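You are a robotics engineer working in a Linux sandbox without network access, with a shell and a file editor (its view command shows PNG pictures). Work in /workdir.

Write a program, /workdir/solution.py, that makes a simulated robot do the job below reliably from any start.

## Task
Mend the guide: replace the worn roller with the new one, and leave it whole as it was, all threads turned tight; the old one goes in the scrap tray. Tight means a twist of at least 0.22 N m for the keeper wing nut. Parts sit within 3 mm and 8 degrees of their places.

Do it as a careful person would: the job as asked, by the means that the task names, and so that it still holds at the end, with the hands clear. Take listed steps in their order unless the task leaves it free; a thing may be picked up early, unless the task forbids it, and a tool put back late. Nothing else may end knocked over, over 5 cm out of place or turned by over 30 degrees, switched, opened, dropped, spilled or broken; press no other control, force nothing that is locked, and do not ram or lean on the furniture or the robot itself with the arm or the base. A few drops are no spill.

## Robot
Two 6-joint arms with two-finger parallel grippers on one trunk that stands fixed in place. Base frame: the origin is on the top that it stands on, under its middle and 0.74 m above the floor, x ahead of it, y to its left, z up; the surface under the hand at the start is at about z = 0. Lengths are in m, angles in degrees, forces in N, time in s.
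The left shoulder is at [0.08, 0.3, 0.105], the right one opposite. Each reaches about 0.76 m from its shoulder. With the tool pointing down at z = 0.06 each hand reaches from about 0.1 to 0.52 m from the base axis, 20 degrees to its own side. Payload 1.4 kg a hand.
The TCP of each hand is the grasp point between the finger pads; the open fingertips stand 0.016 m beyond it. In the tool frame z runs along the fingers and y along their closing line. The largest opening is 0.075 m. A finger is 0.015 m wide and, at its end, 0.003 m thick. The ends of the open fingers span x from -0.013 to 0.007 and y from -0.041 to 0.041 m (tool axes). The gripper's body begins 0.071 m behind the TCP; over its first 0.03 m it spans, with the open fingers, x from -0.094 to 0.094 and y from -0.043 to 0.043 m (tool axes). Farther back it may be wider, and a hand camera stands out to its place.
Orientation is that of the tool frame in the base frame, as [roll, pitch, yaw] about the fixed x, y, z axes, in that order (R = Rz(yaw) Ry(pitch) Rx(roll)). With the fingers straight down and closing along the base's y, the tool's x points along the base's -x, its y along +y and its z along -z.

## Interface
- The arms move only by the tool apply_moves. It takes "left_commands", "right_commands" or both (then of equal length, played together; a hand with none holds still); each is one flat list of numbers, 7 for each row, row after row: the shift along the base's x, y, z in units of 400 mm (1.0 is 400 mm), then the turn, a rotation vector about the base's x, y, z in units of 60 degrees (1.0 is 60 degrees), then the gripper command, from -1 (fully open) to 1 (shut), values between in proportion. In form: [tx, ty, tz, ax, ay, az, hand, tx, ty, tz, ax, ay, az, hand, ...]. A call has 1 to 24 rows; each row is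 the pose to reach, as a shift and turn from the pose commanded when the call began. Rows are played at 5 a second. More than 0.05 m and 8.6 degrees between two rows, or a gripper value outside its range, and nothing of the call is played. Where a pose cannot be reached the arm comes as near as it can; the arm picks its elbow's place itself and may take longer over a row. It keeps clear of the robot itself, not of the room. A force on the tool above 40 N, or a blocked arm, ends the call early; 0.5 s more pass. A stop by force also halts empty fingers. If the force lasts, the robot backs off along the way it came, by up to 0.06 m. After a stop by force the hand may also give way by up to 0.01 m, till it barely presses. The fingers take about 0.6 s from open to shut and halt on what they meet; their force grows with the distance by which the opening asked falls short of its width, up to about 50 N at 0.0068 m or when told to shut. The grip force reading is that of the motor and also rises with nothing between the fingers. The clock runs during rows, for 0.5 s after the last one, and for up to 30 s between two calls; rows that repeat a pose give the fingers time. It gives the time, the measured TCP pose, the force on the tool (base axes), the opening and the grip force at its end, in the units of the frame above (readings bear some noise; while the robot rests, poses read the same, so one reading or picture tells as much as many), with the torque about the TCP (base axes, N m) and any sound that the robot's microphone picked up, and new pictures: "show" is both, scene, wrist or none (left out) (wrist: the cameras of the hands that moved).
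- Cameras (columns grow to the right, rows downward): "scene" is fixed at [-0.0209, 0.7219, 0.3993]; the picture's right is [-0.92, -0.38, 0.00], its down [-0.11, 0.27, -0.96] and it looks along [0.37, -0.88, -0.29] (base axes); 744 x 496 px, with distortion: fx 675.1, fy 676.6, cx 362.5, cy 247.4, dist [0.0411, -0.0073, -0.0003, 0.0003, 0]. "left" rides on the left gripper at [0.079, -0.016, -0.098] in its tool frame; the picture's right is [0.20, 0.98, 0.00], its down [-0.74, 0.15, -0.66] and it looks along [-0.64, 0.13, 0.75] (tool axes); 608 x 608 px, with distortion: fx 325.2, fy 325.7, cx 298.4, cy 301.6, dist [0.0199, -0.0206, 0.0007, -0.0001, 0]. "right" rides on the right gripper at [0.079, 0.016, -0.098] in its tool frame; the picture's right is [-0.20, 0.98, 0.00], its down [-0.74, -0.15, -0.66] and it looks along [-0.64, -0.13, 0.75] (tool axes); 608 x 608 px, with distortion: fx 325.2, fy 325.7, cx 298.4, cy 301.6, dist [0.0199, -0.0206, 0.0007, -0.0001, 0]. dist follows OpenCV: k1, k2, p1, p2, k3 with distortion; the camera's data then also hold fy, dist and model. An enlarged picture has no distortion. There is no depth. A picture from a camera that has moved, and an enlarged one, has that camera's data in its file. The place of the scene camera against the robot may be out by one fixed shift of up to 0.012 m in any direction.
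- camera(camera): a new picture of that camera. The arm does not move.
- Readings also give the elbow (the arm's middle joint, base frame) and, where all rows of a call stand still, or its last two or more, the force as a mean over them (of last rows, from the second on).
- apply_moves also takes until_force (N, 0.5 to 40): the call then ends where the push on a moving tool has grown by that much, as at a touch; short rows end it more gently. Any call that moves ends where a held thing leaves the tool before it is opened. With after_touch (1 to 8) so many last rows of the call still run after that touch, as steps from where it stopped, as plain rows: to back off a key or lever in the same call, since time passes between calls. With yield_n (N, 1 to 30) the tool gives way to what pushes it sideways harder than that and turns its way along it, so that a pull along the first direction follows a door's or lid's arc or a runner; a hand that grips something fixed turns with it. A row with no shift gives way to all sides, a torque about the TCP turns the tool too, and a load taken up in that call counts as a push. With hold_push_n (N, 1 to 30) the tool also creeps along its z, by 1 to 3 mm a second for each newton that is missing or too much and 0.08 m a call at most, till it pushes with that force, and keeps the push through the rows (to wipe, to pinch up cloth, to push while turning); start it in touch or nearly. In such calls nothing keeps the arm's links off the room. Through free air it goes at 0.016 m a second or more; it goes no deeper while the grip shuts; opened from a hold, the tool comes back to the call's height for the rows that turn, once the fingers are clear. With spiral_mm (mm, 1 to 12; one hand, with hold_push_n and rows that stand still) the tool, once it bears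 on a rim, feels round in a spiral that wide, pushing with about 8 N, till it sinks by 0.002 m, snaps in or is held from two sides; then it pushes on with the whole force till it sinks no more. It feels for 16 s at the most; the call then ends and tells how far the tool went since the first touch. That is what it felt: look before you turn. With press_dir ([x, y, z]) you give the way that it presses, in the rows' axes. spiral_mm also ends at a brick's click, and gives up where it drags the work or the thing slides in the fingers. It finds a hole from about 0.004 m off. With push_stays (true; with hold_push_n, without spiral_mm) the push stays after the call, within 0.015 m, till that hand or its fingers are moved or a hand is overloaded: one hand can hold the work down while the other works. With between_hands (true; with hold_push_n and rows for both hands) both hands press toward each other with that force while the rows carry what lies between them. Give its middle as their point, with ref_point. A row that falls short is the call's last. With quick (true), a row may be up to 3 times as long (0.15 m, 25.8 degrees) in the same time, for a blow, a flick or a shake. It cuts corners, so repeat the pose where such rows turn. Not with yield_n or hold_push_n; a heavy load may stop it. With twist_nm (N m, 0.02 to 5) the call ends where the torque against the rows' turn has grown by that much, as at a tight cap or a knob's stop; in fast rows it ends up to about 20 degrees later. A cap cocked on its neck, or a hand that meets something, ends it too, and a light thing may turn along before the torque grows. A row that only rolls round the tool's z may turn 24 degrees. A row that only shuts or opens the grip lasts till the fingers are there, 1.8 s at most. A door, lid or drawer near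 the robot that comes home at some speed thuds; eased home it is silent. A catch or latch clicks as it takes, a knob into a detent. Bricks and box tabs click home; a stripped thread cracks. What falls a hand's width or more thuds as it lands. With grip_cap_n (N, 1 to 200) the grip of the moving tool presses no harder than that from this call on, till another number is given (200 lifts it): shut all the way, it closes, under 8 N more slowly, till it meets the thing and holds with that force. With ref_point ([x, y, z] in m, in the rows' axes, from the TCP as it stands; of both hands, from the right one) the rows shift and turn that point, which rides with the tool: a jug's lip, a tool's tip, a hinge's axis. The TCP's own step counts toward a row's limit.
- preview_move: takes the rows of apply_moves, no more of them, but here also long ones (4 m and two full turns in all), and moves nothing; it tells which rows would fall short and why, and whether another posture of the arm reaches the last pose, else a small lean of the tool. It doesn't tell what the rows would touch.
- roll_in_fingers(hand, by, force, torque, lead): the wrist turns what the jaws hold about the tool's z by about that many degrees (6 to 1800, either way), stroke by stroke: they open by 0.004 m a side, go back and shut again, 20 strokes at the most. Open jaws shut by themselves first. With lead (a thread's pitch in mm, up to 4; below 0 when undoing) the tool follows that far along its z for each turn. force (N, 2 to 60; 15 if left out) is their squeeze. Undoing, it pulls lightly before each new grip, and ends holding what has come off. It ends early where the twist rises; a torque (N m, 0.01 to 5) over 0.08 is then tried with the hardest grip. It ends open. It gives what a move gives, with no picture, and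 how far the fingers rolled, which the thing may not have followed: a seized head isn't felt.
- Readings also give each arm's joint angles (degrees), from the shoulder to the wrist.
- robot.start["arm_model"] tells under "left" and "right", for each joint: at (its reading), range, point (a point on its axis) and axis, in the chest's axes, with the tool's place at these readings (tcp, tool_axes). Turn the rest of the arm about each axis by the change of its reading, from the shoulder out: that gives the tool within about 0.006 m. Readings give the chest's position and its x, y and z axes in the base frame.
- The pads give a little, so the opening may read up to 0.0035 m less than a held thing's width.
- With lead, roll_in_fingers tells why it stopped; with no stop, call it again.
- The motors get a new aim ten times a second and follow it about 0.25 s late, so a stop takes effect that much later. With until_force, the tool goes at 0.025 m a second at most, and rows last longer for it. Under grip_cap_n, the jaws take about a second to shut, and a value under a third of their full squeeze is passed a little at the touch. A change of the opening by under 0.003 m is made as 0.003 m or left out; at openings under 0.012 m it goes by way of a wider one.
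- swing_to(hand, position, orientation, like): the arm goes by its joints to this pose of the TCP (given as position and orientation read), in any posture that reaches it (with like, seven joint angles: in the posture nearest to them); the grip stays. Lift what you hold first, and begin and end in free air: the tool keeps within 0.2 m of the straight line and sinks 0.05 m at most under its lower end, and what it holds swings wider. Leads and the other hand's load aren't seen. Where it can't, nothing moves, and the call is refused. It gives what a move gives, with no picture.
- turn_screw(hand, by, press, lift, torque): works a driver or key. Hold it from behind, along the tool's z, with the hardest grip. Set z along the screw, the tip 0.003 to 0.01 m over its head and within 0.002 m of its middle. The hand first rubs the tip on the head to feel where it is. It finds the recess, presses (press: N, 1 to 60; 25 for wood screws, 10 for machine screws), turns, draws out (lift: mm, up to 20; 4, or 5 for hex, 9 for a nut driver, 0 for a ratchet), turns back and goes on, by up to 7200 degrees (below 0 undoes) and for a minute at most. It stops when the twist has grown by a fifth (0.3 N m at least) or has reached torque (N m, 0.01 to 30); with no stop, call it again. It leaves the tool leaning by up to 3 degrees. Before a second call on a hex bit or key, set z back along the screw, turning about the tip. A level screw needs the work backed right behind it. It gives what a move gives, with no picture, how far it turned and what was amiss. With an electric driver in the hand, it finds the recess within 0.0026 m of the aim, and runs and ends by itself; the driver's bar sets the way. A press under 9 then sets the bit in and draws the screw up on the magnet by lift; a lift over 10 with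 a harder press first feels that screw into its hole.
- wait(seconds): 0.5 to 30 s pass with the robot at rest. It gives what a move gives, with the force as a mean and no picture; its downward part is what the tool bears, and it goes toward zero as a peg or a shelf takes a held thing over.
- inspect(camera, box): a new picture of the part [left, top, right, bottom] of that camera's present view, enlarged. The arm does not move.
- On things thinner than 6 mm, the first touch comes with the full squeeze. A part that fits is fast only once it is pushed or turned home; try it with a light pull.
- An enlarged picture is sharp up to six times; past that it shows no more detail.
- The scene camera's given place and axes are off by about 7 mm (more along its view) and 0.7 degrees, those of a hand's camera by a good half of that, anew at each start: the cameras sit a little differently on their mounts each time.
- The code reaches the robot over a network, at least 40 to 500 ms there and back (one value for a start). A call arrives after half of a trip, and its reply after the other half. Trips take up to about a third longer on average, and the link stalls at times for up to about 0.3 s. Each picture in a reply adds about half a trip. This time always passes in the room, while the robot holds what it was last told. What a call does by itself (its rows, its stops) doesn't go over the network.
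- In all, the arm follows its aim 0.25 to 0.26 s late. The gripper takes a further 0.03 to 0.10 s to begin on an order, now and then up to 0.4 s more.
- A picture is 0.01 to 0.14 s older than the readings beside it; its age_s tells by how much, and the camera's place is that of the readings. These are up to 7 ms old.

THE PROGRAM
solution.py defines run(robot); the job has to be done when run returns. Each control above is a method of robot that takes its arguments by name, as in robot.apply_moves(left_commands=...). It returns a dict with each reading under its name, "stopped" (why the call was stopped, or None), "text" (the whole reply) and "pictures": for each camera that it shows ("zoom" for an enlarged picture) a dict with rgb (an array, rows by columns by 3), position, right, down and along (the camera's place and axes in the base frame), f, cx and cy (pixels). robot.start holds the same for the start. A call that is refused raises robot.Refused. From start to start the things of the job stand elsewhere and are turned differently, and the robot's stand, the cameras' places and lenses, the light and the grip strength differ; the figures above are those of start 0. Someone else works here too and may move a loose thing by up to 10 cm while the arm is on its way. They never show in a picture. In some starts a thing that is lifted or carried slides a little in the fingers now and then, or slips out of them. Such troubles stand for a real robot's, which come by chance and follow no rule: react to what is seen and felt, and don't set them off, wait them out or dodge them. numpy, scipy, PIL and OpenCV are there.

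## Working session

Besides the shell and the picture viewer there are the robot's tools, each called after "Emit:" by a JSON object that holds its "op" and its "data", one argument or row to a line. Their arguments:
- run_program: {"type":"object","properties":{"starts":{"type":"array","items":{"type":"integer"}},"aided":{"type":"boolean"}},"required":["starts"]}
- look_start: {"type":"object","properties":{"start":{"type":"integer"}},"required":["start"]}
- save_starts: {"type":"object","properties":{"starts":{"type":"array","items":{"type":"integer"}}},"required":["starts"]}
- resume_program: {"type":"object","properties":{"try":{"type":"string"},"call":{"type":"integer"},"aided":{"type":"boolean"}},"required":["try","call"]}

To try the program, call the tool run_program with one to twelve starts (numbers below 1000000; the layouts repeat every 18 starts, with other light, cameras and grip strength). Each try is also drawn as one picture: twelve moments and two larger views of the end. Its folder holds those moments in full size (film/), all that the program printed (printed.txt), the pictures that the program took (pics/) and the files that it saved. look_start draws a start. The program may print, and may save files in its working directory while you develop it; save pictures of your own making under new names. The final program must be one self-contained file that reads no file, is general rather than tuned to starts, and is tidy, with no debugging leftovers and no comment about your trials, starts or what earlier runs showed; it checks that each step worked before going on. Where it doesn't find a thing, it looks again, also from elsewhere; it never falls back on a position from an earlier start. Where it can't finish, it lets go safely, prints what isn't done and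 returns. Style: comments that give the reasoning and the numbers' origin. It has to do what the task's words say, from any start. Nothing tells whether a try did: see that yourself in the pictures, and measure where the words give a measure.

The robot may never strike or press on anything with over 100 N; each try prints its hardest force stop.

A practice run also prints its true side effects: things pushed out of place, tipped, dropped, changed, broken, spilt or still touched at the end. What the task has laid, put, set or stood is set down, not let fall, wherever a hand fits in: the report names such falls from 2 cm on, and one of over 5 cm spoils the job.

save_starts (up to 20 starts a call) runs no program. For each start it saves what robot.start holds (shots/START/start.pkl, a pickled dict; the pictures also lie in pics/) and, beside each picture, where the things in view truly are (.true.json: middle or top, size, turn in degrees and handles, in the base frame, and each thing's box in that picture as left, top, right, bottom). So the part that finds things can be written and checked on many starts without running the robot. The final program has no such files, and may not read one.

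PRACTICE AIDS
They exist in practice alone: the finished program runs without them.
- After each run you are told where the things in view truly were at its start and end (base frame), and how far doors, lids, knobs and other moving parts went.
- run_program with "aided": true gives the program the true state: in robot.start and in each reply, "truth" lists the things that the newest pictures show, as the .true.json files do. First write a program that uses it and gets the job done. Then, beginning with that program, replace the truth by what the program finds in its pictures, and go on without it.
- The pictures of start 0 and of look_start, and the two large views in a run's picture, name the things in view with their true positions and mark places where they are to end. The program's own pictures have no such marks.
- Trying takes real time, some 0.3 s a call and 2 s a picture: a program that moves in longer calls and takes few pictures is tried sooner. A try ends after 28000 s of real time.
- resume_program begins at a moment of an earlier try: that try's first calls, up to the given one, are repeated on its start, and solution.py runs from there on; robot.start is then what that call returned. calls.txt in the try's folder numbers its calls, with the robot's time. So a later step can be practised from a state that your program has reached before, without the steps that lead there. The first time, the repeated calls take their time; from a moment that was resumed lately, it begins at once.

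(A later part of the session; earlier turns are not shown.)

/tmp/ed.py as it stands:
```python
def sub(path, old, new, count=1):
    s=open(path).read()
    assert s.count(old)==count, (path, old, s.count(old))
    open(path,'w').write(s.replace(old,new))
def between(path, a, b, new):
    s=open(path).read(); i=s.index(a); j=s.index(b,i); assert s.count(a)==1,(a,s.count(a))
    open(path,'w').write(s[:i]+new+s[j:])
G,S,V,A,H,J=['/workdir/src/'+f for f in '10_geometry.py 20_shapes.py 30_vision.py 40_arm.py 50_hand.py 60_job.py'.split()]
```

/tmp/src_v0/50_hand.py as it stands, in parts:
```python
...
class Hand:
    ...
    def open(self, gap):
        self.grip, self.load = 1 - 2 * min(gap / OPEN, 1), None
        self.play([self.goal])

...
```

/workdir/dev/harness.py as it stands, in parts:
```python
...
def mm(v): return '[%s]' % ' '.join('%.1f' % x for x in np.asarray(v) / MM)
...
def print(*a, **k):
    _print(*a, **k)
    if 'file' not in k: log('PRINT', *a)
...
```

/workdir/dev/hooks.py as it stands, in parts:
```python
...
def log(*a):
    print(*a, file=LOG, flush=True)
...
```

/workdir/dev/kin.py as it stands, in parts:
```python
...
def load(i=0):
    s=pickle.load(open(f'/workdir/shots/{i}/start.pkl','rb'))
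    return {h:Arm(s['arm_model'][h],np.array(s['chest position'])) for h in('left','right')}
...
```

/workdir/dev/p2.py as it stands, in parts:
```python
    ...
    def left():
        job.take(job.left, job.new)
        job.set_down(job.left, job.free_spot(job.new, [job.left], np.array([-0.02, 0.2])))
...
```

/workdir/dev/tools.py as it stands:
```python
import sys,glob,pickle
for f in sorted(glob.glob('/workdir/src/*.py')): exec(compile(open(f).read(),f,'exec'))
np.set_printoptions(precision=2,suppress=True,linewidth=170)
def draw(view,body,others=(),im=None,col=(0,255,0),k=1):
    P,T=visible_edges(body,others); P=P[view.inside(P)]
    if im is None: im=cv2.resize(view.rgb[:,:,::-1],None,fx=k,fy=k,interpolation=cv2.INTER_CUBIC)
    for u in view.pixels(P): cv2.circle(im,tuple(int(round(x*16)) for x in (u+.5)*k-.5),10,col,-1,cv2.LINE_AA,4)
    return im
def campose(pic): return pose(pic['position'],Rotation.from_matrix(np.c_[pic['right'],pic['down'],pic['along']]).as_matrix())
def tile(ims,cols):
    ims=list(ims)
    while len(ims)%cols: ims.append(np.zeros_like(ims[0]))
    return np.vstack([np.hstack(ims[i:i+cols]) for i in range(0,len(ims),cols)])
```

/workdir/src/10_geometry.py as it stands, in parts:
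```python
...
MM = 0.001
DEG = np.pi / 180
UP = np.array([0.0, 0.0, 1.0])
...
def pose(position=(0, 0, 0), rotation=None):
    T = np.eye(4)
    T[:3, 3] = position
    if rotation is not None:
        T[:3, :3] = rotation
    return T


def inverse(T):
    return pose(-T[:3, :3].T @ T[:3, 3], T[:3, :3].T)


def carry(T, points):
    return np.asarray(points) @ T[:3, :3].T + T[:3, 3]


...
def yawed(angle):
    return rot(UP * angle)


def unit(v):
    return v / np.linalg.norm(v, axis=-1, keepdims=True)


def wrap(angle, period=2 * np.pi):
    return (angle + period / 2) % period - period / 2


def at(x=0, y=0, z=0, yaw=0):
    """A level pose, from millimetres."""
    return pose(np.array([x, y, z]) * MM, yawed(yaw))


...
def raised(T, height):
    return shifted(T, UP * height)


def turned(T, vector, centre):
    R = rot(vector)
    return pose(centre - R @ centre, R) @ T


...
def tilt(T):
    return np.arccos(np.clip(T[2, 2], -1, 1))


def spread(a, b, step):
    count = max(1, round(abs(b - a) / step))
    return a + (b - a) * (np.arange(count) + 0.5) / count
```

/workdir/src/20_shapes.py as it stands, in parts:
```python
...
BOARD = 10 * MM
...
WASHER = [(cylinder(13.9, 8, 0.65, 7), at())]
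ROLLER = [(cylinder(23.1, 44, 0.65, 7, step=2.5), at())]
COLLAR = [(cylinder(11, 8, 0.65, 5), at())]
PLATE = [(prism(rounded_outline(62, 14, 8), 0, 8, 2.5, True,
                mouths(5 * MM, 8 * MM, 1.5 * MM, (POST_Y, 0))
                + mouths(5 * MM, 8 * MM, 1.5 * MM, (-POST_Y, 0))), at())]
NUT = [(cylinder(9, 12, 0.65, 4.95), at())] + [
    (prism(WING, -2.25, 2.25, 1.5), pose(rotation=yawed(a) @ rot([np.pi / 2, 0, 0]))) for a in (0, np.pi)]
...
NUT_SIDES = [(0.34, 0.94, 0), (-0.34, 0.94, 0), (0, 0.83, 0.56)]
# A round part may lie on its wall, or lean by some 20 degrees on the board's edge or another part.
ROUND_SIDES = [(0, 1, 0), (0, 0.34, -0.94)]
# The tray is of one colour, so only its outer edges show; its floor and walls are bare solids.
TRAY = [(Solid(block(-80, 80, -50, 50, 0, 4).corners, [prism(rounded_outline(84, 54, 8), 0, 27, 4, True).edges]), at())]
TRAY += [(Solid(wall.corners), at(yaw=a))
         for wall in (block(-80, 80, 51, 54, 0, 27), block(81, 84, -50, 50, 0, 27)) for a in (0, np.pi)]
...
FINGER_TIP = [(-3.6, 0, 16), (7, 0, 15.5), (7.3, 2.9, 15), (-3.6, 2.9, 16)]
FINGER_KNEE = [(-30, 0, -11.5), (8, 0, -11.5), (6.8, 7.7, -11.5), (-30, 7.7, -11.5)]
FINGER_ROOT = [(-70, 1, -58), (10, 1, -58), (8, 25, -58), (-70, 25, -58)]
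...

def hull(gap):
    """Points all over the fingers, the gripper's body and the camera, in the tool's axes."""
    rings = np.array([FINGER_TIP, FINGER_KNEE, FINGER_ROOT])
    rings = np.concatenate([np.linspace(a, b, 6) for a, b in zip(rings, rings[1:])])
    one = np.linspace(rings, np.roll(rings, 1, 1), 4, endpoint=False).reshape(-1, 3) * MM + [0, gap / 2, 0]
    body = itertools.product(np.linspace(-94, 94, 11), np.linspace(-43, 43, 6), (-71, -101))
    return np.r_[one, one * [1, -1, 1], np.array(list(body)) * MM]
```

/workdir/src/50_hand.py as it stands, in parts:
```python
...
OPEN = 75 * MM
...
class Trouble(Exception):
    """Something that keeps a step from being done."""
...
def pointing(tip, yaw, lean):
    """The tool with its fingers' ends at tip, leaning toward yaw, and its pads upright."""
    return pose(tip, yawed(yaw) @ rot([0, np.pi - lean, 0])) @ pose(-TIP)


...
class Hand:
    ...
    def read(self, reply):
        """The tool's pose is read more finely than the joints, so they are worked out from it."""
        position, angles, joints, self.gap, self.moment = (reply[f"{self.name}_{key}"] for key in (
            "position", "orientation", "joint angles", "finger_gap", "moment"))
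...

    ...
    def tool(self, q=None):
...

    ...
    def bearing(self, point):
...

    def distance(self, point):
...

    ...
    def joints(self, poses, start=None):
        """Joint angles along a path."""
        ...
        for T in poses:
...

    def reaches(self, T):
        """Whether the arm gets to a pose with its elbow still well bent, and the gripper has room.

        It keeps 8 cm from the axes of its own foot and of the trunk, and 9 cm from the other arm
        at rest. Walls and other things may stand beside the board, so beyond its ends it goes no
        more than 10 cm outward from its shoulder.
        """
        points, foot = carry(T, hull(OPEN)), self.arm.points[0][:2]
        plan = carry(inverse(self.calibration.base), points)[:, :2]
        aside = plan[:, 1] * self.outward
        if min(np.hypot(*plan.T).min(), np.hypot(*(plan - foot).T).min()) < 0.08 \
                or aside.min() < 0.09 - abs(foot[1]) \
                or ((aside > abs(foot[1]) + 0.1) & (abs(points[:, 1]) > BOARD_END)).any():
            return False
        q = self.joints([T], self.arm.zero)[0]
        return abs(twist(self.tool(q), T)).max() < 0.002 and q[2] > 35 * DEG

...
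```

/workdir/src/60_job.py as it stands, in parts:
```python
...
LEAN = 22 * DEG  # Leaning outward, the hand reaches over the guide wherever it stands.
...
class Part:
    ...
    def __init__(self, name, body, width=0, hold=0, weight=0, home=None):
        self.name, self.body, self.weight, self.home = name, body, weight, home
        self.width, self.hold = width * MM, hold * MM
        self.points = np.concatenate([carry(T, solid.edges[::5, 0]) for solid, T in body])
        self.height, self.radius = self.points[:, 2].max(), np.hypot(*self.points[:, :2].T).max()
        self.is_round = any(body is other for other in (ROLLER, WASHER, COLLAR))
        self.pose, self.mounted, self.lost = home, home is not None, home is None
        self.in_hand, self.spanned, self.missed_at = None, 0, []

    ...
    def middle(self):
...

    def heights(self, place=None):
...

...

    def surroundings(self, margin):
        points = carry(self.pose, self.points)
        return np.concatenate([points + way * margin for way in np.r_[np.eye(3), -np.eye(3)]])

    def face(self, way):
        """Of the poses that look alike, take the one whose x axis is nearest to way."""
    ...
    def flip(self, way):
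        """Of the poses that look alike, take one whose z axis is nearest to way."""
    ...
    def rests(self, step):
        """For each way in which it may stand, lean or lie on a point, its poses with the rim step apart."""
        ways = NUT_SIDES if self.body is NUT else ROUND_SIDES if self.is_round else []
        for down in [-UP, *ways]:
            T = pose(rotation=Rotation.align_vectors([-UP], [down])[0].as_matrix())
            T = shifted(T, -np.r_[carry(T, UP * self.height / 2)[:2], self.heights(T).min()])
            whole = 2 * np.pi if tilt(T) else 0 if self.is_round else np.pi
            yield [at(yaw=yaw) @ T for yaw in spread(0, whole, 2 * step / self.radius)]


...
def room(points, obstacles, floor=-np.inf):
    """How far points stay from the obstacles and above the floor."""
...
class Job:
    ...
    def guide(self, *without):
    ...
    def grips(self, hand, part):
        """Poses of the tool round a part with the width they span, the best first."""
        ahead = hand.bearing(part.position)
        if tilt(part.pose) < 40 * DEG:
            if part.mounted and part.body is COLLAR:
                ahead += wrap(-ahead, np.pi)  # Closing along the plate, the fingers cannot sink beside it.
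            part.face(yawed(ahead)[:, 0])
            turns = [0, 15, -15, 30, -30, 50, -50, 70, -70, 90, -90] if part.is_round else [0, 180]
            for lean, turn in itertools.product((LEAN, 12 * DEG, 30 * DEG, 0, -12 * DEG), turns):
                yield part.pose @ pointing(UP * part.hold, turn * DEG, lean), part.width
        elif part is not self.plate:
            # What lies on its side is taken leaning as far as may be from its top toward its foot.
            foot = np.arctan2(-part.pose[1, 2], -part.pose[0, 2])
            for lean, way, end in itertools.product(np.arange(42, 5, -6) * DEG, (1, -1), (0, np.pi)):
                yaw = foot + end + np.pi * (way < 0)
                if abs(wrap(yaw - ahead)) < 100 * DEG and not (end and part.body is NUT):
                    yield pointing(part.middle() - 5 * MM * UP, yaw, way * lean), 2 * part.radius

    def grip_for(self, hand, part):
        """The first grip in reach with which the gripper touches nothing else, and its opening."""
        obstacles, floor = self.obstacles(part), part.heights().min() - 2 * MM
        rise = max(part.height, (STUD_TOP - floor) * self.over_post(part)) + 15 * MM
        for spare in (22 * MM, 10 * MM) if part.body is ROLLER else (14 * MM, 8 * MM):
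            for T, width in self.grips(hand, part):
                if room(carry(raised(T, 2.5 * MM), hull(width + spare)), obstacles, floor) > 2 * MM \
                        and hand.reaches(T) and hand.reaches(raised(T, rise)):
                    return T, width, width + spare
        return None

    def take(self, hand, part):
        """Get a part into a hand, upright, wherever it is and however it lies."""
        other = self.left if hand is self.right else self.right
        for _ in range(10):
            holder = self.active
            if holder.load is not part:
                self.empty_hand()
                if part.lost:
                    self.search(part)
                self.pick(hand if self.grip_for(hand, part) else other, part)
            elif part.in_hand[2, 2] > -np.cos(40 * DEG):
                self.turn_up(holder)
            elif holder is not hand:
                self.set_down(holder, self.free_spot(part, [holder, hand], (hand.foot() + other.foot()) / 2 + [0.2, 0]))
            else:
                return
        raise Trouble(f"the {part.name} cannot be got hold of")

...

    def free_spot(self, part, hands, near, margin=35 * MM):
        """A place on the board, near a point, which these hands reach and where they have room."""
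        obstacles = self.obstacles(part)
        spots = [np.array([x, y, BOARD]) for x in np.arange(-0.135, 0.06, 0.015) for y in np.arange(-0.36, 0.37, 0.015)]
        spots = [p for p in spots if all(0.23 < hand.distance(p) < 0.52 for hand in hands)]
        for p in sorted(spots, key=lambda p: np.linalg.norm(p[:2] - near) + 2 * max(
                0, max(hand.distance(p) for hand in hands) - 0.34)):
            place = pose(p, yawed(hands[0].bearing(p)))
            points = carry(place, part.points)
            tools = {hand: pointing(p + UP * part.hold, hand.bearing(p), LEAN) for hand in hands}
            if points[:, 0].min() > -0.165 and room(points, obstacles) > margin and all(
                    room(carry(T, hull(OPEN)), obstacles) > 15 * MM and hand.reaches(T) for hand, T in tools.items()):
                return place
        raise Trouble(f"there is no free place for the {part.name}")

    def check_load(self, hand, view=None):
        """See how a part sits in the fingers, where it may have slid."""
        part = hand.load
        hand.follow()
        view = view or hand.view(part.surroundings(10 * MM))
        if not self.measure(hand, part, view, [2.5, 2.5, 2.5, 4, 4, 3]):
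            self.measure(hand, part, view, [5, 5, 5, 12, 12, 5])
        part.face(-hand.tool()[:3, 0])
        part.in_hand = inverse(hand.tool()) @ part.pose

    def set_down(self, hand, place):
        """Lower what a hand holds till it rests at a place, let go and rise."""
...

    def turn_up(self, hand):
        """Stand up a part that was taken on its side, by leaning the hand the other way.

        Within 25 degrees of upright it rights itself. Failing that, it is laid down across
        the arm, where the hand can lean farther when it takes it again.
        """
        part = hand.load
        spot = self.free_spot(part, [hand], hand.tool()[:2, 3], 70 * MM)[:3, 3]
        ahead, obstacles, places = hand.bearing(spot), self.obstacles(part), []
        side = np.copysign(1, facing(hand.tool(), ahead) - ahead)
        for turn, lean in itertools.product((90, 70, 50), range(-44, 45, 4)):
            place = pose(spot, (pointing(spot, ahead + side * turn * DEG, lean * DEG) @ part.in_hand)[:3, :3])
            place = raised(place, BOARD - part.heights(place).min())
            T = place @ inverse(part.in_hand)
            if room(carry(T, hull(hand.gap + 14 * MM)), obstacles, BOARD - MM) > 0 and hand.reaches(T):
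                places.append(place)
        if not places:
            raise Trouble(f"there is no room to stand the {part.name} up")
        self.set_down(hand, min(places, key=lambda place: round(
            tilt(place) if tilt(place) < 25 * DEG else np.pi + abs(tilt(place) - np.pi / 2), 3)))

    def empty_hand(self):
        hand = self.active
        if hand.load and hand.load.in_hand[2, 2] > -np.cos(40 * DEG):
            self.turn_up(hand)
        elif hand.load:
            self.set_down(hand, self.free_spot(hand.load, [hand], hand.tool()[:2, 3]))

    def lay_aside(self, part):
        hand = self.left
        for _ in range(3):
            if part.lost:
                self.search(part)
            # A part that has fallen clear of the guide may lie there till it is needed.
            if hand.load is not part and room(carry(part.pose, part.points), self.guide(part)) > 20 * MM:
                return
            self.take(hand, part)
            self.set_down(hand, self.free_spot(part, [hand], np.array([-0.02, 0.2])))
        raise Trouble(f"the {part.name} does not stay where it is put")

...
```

```bash
cd /workdir && python3 - <<'E'
exec(open('/tmp/ed.py').read())
s=open(S).read(); i=s.index('def hull(gap):')
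open(S,'w').write(s[:i]+'''def gripper(gap):
    """Points all over the fingers, their rail, the gripper's body and the camera, in the tool's axes."""
    rings = np.array([FINGER_TIP, FINGER_KNEE, FINGER_ROOT])
    rings = np.concatenate([np.linspace(a, b, 6) for a, b in zip(rings, rings[1:])])
    one = np.linspace(rings, np.roll(rings, 1, 1), 4, endpoint=False).reshape(-1, 3) * MM + [0, gap / 2, 0]
    rest = [point for xs, half, zs in (((-94, -77), 43, [-51]), (range(-94, 12, 21), 43, [-71, -101]),
                                       (range(31, 95, 21), 35, [-92, -125]))
            for point in itertools.product(xs, np.linspace(-half, half, 6), zs)]
    return np.r_[one, one * [1, -1, 1], np.array(rest) * MM]


# The wrist rolls about an axis 44 mm beside the tool's, and its motors stand out by up to 75 mm.
WRIST = np.array([(75 * np.cos(a) - 44, 75 * np.sin(a), z)
                  for a in spread(0, 2 * np.pi, 0.3) for z in range(-140, -261, -20)]) * MM


def hull(gap):
    return np.r_[gripper(gap), WRIST]
''')
sub(S,'''ROUND_SIDES = [(0, 1, 0), (0, 0.34, -0.94)]
''','''ROUND_SIDES = [(0, 1, 0), (0, 0.34, -0.94)]
# The plate may lean with one end on the guide.
PLATE_SIDES = [(0.42, 0, -0.91), (0.74, 0, -0.67)]
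''')
sub(H,'points, foot = carry(T, hull(OPEN)),','points, foot = carry(T, gripper(OPEN)),')
sub(J,'''        ways = NUT_SIDES if self.body is NUT else ROUND_SIDES if self.is_round else []
        for down in [-UP, *ways]:
''','''        for down in [-UP, *self.sides]:
''')
sub(J,'''        self.is_round = any(body is other for other in (ROLLER, WASHER, COLLAR))
''','''        self.is_round = any(body is other for other in (ROLLER, WASHER, COLLAR))
        self.sides = ROUND_SIDES if self.is_round else NUT_SIDES if body is NUT else PLATE_SIDES * (body is PLATE)
''')
sub(J,'''    def surroundings(self, margin):''','''    def held_across(self):
        """Taken standing, its axis is within 30 degrees of the fingers'; taken lying, 42 or more."""
        return self.in_hand[2, 2] > -np.cos(36 * DEG)

    def surroundings(self, margin):''')
sub(J,'elif part.in_hand[2, 2] > -np.cos(40 * DEG):','elif part.held_across():')
sub(J,'if hand.load and hand.load.in_hand[2, 2] > -np.cos(40 * DEG):','if hand.load and hand.load.held_across():')
between(J,'        elif part is not self.plate:','    def grip_for(','''        else:
            # What lies on its side is taken leaning as far as may be from its top toward its foot.
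            foot = np.arctan2(-part.pose[1, 2], -part.pose[0, 2])
            width = np.ptp(carry(part.pose, part.points) @ yawed(foot)[:, 1])
            for lean, way, end in itertools.product(np.arange(48, -25, -6) * DEG, (1, -1), (0, np.pi)):
                yaw = foot + end + np.pi * (way < 0)
                if width < 50 * MM and abs(wrap(yaw - ahead)) < 105 * DEG and (part.is_round or not end):
                    yield pointing(part.middle() - 5 * MM * UP, yaw, way * lean), width

''')
between(J,'    def free_spot(','    def check_load(','''    def free_spots(self, part, hands, near, margin=35 * MM):
        """Places on the board which these hands reach and where they have room, from near a point outward."""
        obstacles = self.obstacles(part)
        spots = [np.array([x, y, BOARD]) for x in np.arange(-0.135, 0.06, 0.015) for y in np.arange(-0.36, 0.37, 0.015)]
        spots = [p for p in spots if all(0.23 < hand.distance(p) < 0.52 for hand in hands)]
        for p in sorted(spots, key=lambda p: np.linalg.norm(p[:2] - near) + 2 * max(
                0, max(hand.distance(p) for hand in hands) - 0.34)):
            place = pose(p, yawed(hands[0].bearing(p)))
            points = carry(place, part.points)
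            tools = {hand: pointing(p + UP * part.hold, hand.bearing(p), LEAN) for hand in hands}
            if points[:, 0].min() > -0.165 and room(points, obstacles) > margin and all(
                    room(carry(T, hull(OPEN)), obstacles) > 15 * MM and hand.reaches(T) for hand, T in tools.items()):
                yield place

    def put_down(self, hand, near, *others):
        """Set a hand's load down near a point, where the other hands reach it too."""
        for place in self.free_spots(hand.load, [hand, *others], near):
            return self.set_down(hand, place)
        raise Trouble(f"there is no free place for the {hand.load.name}")

''')
sub(J,'self.set_down(holder, self.free_spot(part, [holder, hand], (hand.foot() + other.foot()) / 2 + [0.2, 0]))','self.put_down(holder, (hand.foot() + other.foot()) / 2 + [0.2, 0], hand)')
sub(J,'self.set_down(hand, self.free_spot(hand.load, [hand], hand.tool()[:2, 3]))','self.put_down(hand, hand.tool()[:2, 3])')
sub(J,'self.set_down(hand, self.free_spot(part, [hand], np.array([-0.02, 0.2])))','self.put_down(hand, np.array([-0.02, 0.2]))')
between(J,'    def turn_up(','    def empty_hand(','''    def turn_up(self, hand):
        """Stand up a part that was taken on its side, by leaning the hand the other way.

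        Within 30 degrees of upright it rights itself. Failing that, it is laid down across the
        arm with its top away from the guide, so that the hand can lean far when it takes it again.
        """
        def rank(place):
            if tilt(place) < 30 * DEG:
                return round(tilt(place), 3)
            return round(2 + abs(tilt(place) - np.pi / 2) + 0.3 * (place[:2, 2] @ place[:2, 3] < 0), 3)

        part, obstacles, places = hand.load, self.obstacles(hand.load), []
        spots = itertools.islice(self.free_spots(part, [hand], hand.tool()[:2, 3], 50 * MM), 0, 100, 20)
        for spot, turn, lean in itertools.product(spots, (70, -70, 90, -90, 50, -50), range(-45, 51, 5)):
            point = spot[:3, 3]
            place = pose(point, (pointing(point, hand.bearing(point) + turn * DEG, lean * DEG) @ part.in_hand)[:3, :3])
            places.append(raised(place, BOARD - part.heights(place).min()))
        for place in sorted(places, key=rank):
            T = place @ inverse(part.in_hand)
            if room(carry(T, hull(hand.gap + 14 * MM)), obstacles, BOARD - 5 * MM) > 4 * MM \\
                    and hand.reaches(T) and hand.reaches(raised(T, 50 * MM)):
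                return self.set_down(hand, place)
        raise Trouble(f"there is no room to stand the {part.name} up")

''')
E
cat > /tmp/t7.py <<'E'
# kinematic check: how many picks does a lying part need, anywhere on the board?
exec(open('/workdir/dev/tools.py').read())
import json,time,collections
class Rb: pass
rng=np.random.default_rng(int(sys.argv[1]))
res=collections.Counter()
for trial in range(int(sys.argv[2])):
    n=int(rng.choice([0,1,9,13,3])); rb=Rb(); rb.start=pickle.load(open(f'/workdir/shots/{n}/start.pkl','rb'))
    T=[t for f in glob.glob(f'/workdir/shots/{n}/pics/*.true.json') for t in json.load(open(f))['things'] if t['name']=='keeper plate'][0]['centre']
    job=Job(rb); B=inverse(pose([T[0],T[1],0])); job.left.calibration.base=job.right.calibration.base=B
    job.tray.pose=at(60,-235,10,np.pi/2); job.tray.lost=False
    kind=rng.choice(['nut126','nut126','nut90','roller','collar']); part=dict(nut126=job.nuts[0],nut90=job.nuts[0],roller=job.worn,collar=job.collars[0])[kind]
    part.mounted=False
    rests=list(part.rests(.004))[dict(nut126=3,nut90=1,roller=1,collar=1)[kind]]
    while True:
        part.pose=at(rng.uniform(-150,80),rng.uniform(-120,280),10,rng.uniform(0,7))@rests[0]
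        if room(carry(part.pose,part.points),job.obstacles(part))>.002: break
    p0=(part.position/MM).round(); log=[]; t0=time.time()
    for k in range(5):
        for h in (job.left,job.right):
            g=job.grip_for(h,part)
            if g: break
        if not g: log.append('NOGRIP'); break
        h.q=h.goal=h.joints([g[0]],h.arm.zero)[0]; h.gap=g[1]; part.flip(-g[0][:3,2]); part.face(-g[0][:3,0]); part.in_hand=inverse(g[0])@part.pose; h.load=part
        out=[]; job.set_down=lambda h,p:out.append(p)
        try: job.turn_up(h)
        except Trouble: log.append('NOROOM'); break
        h.load=None; P=out[0]; log.append('%s %.0f>%.0f'%(h.name[0],np.arccos(-g[0][2,2])/DEG,tilt(P)/DEG))
        if tilt(P)<35*DEG: break
        want=126*DEG if tilt(P)>105*DEG and part.body is NUT else 90*DEG
        P=turned(P,unit(np.cross(UP,P[:3,2]))*(want-tilt(P)),P[:3,3]); part.pose=raised(P,BOARD-part.heights(P).min())
    res[kind,log[-1] if log[-1][0]=='N' else len(log)]+=1
    if log[-1][0]=='N' or len(log)>2: print(n,kind,p0,log,'%.1fs'%(time.time()-t0),flush=True)
print(sorted(res.items(),key=str))
E
(python3 /tmp/t7.py 1 50 > /tmp/a.txt 2>&1 &); python3 /tmp/t7.py 2 50; sleep 10; cat /tmp/a.txt
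```

```text
0 nut126 [-69.  75.  24.] ['NOGRIP'] 0.1s
0 nut126 [ -84. -125.   24.] ['l 24>90', 'l 12>88', 'l 12>88', 'l 12>88', 'l 12>88'] 3.0s
[((np.str_('collar'), 1), 6), ((np.str_('collar'), 2), 1), ((np.str_('nut126'), 'NOGRIP'), 1), ((np.str_('nut126'), 2), 20), ((np.str_('nut126'), 5), 1), ((np.str_('nut90'), 1), 11), ((np.str_('nut90'), 2), 1), ((np.str_('roller'), 1), 9)]
9 nut90 [-85.  41.  19.] ['l 12>88', 'l 18>92', 'l 48>2'] 1.7s
0 nut126 [-33. 265.  24.] ['l 48>91', 'l 18>92', 'l 48>2'] 1.5s
3 collar [ 69. -56.  21.] ['NOGRIP'] 0.3s
0 nut126 [-139.  -24.   24.] ['l 18>91', 'l 12>88', 'l 12>88', 'l 12>88', 'l 12>88'] 2.9s
0 nut90 [-57.  63.  19.] ['NOGRIP'] 0.1s
0 nut90 [ 14. 102.  19.] ['NOGRIP'] 0.2s
13 collar [  70. -112.   21.] ['NOGRIP'] 0.3s
[((np.str_('collar'), 'NOGRIP'), 2), ((np.str_('collar'), 1), 9), ((np.str_('collar'), 2), 1), ((np.str_('nut126'), 2), 15), ((np.str_('nut126'), 3), 1), ((np.str_('nut126'), 5), 1), ((np.str_('nut90'), 'NOGRIP'), 2), ((np.str_('nut90'), 1), 4), ((np.str_('nut90'), 2), 2), ((np.str_('nut90'), 3), 1), ((np.str_('roller'), 1), 10), ((np.str_('roller'), 2), 2)]
```

```bash
cd /workdir; ls; wc -l src/*.py
```

```text
__pycache__
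dev
pics
runs
shots
solution.py
src
start0
   91 src/10_geometry.py
  183 src/20_shapes.py
  212 src/30_vision.py
  109 src/40_arm.py
  254 src/50_hand.py
  758 src/60_job.py
 1607 total
```

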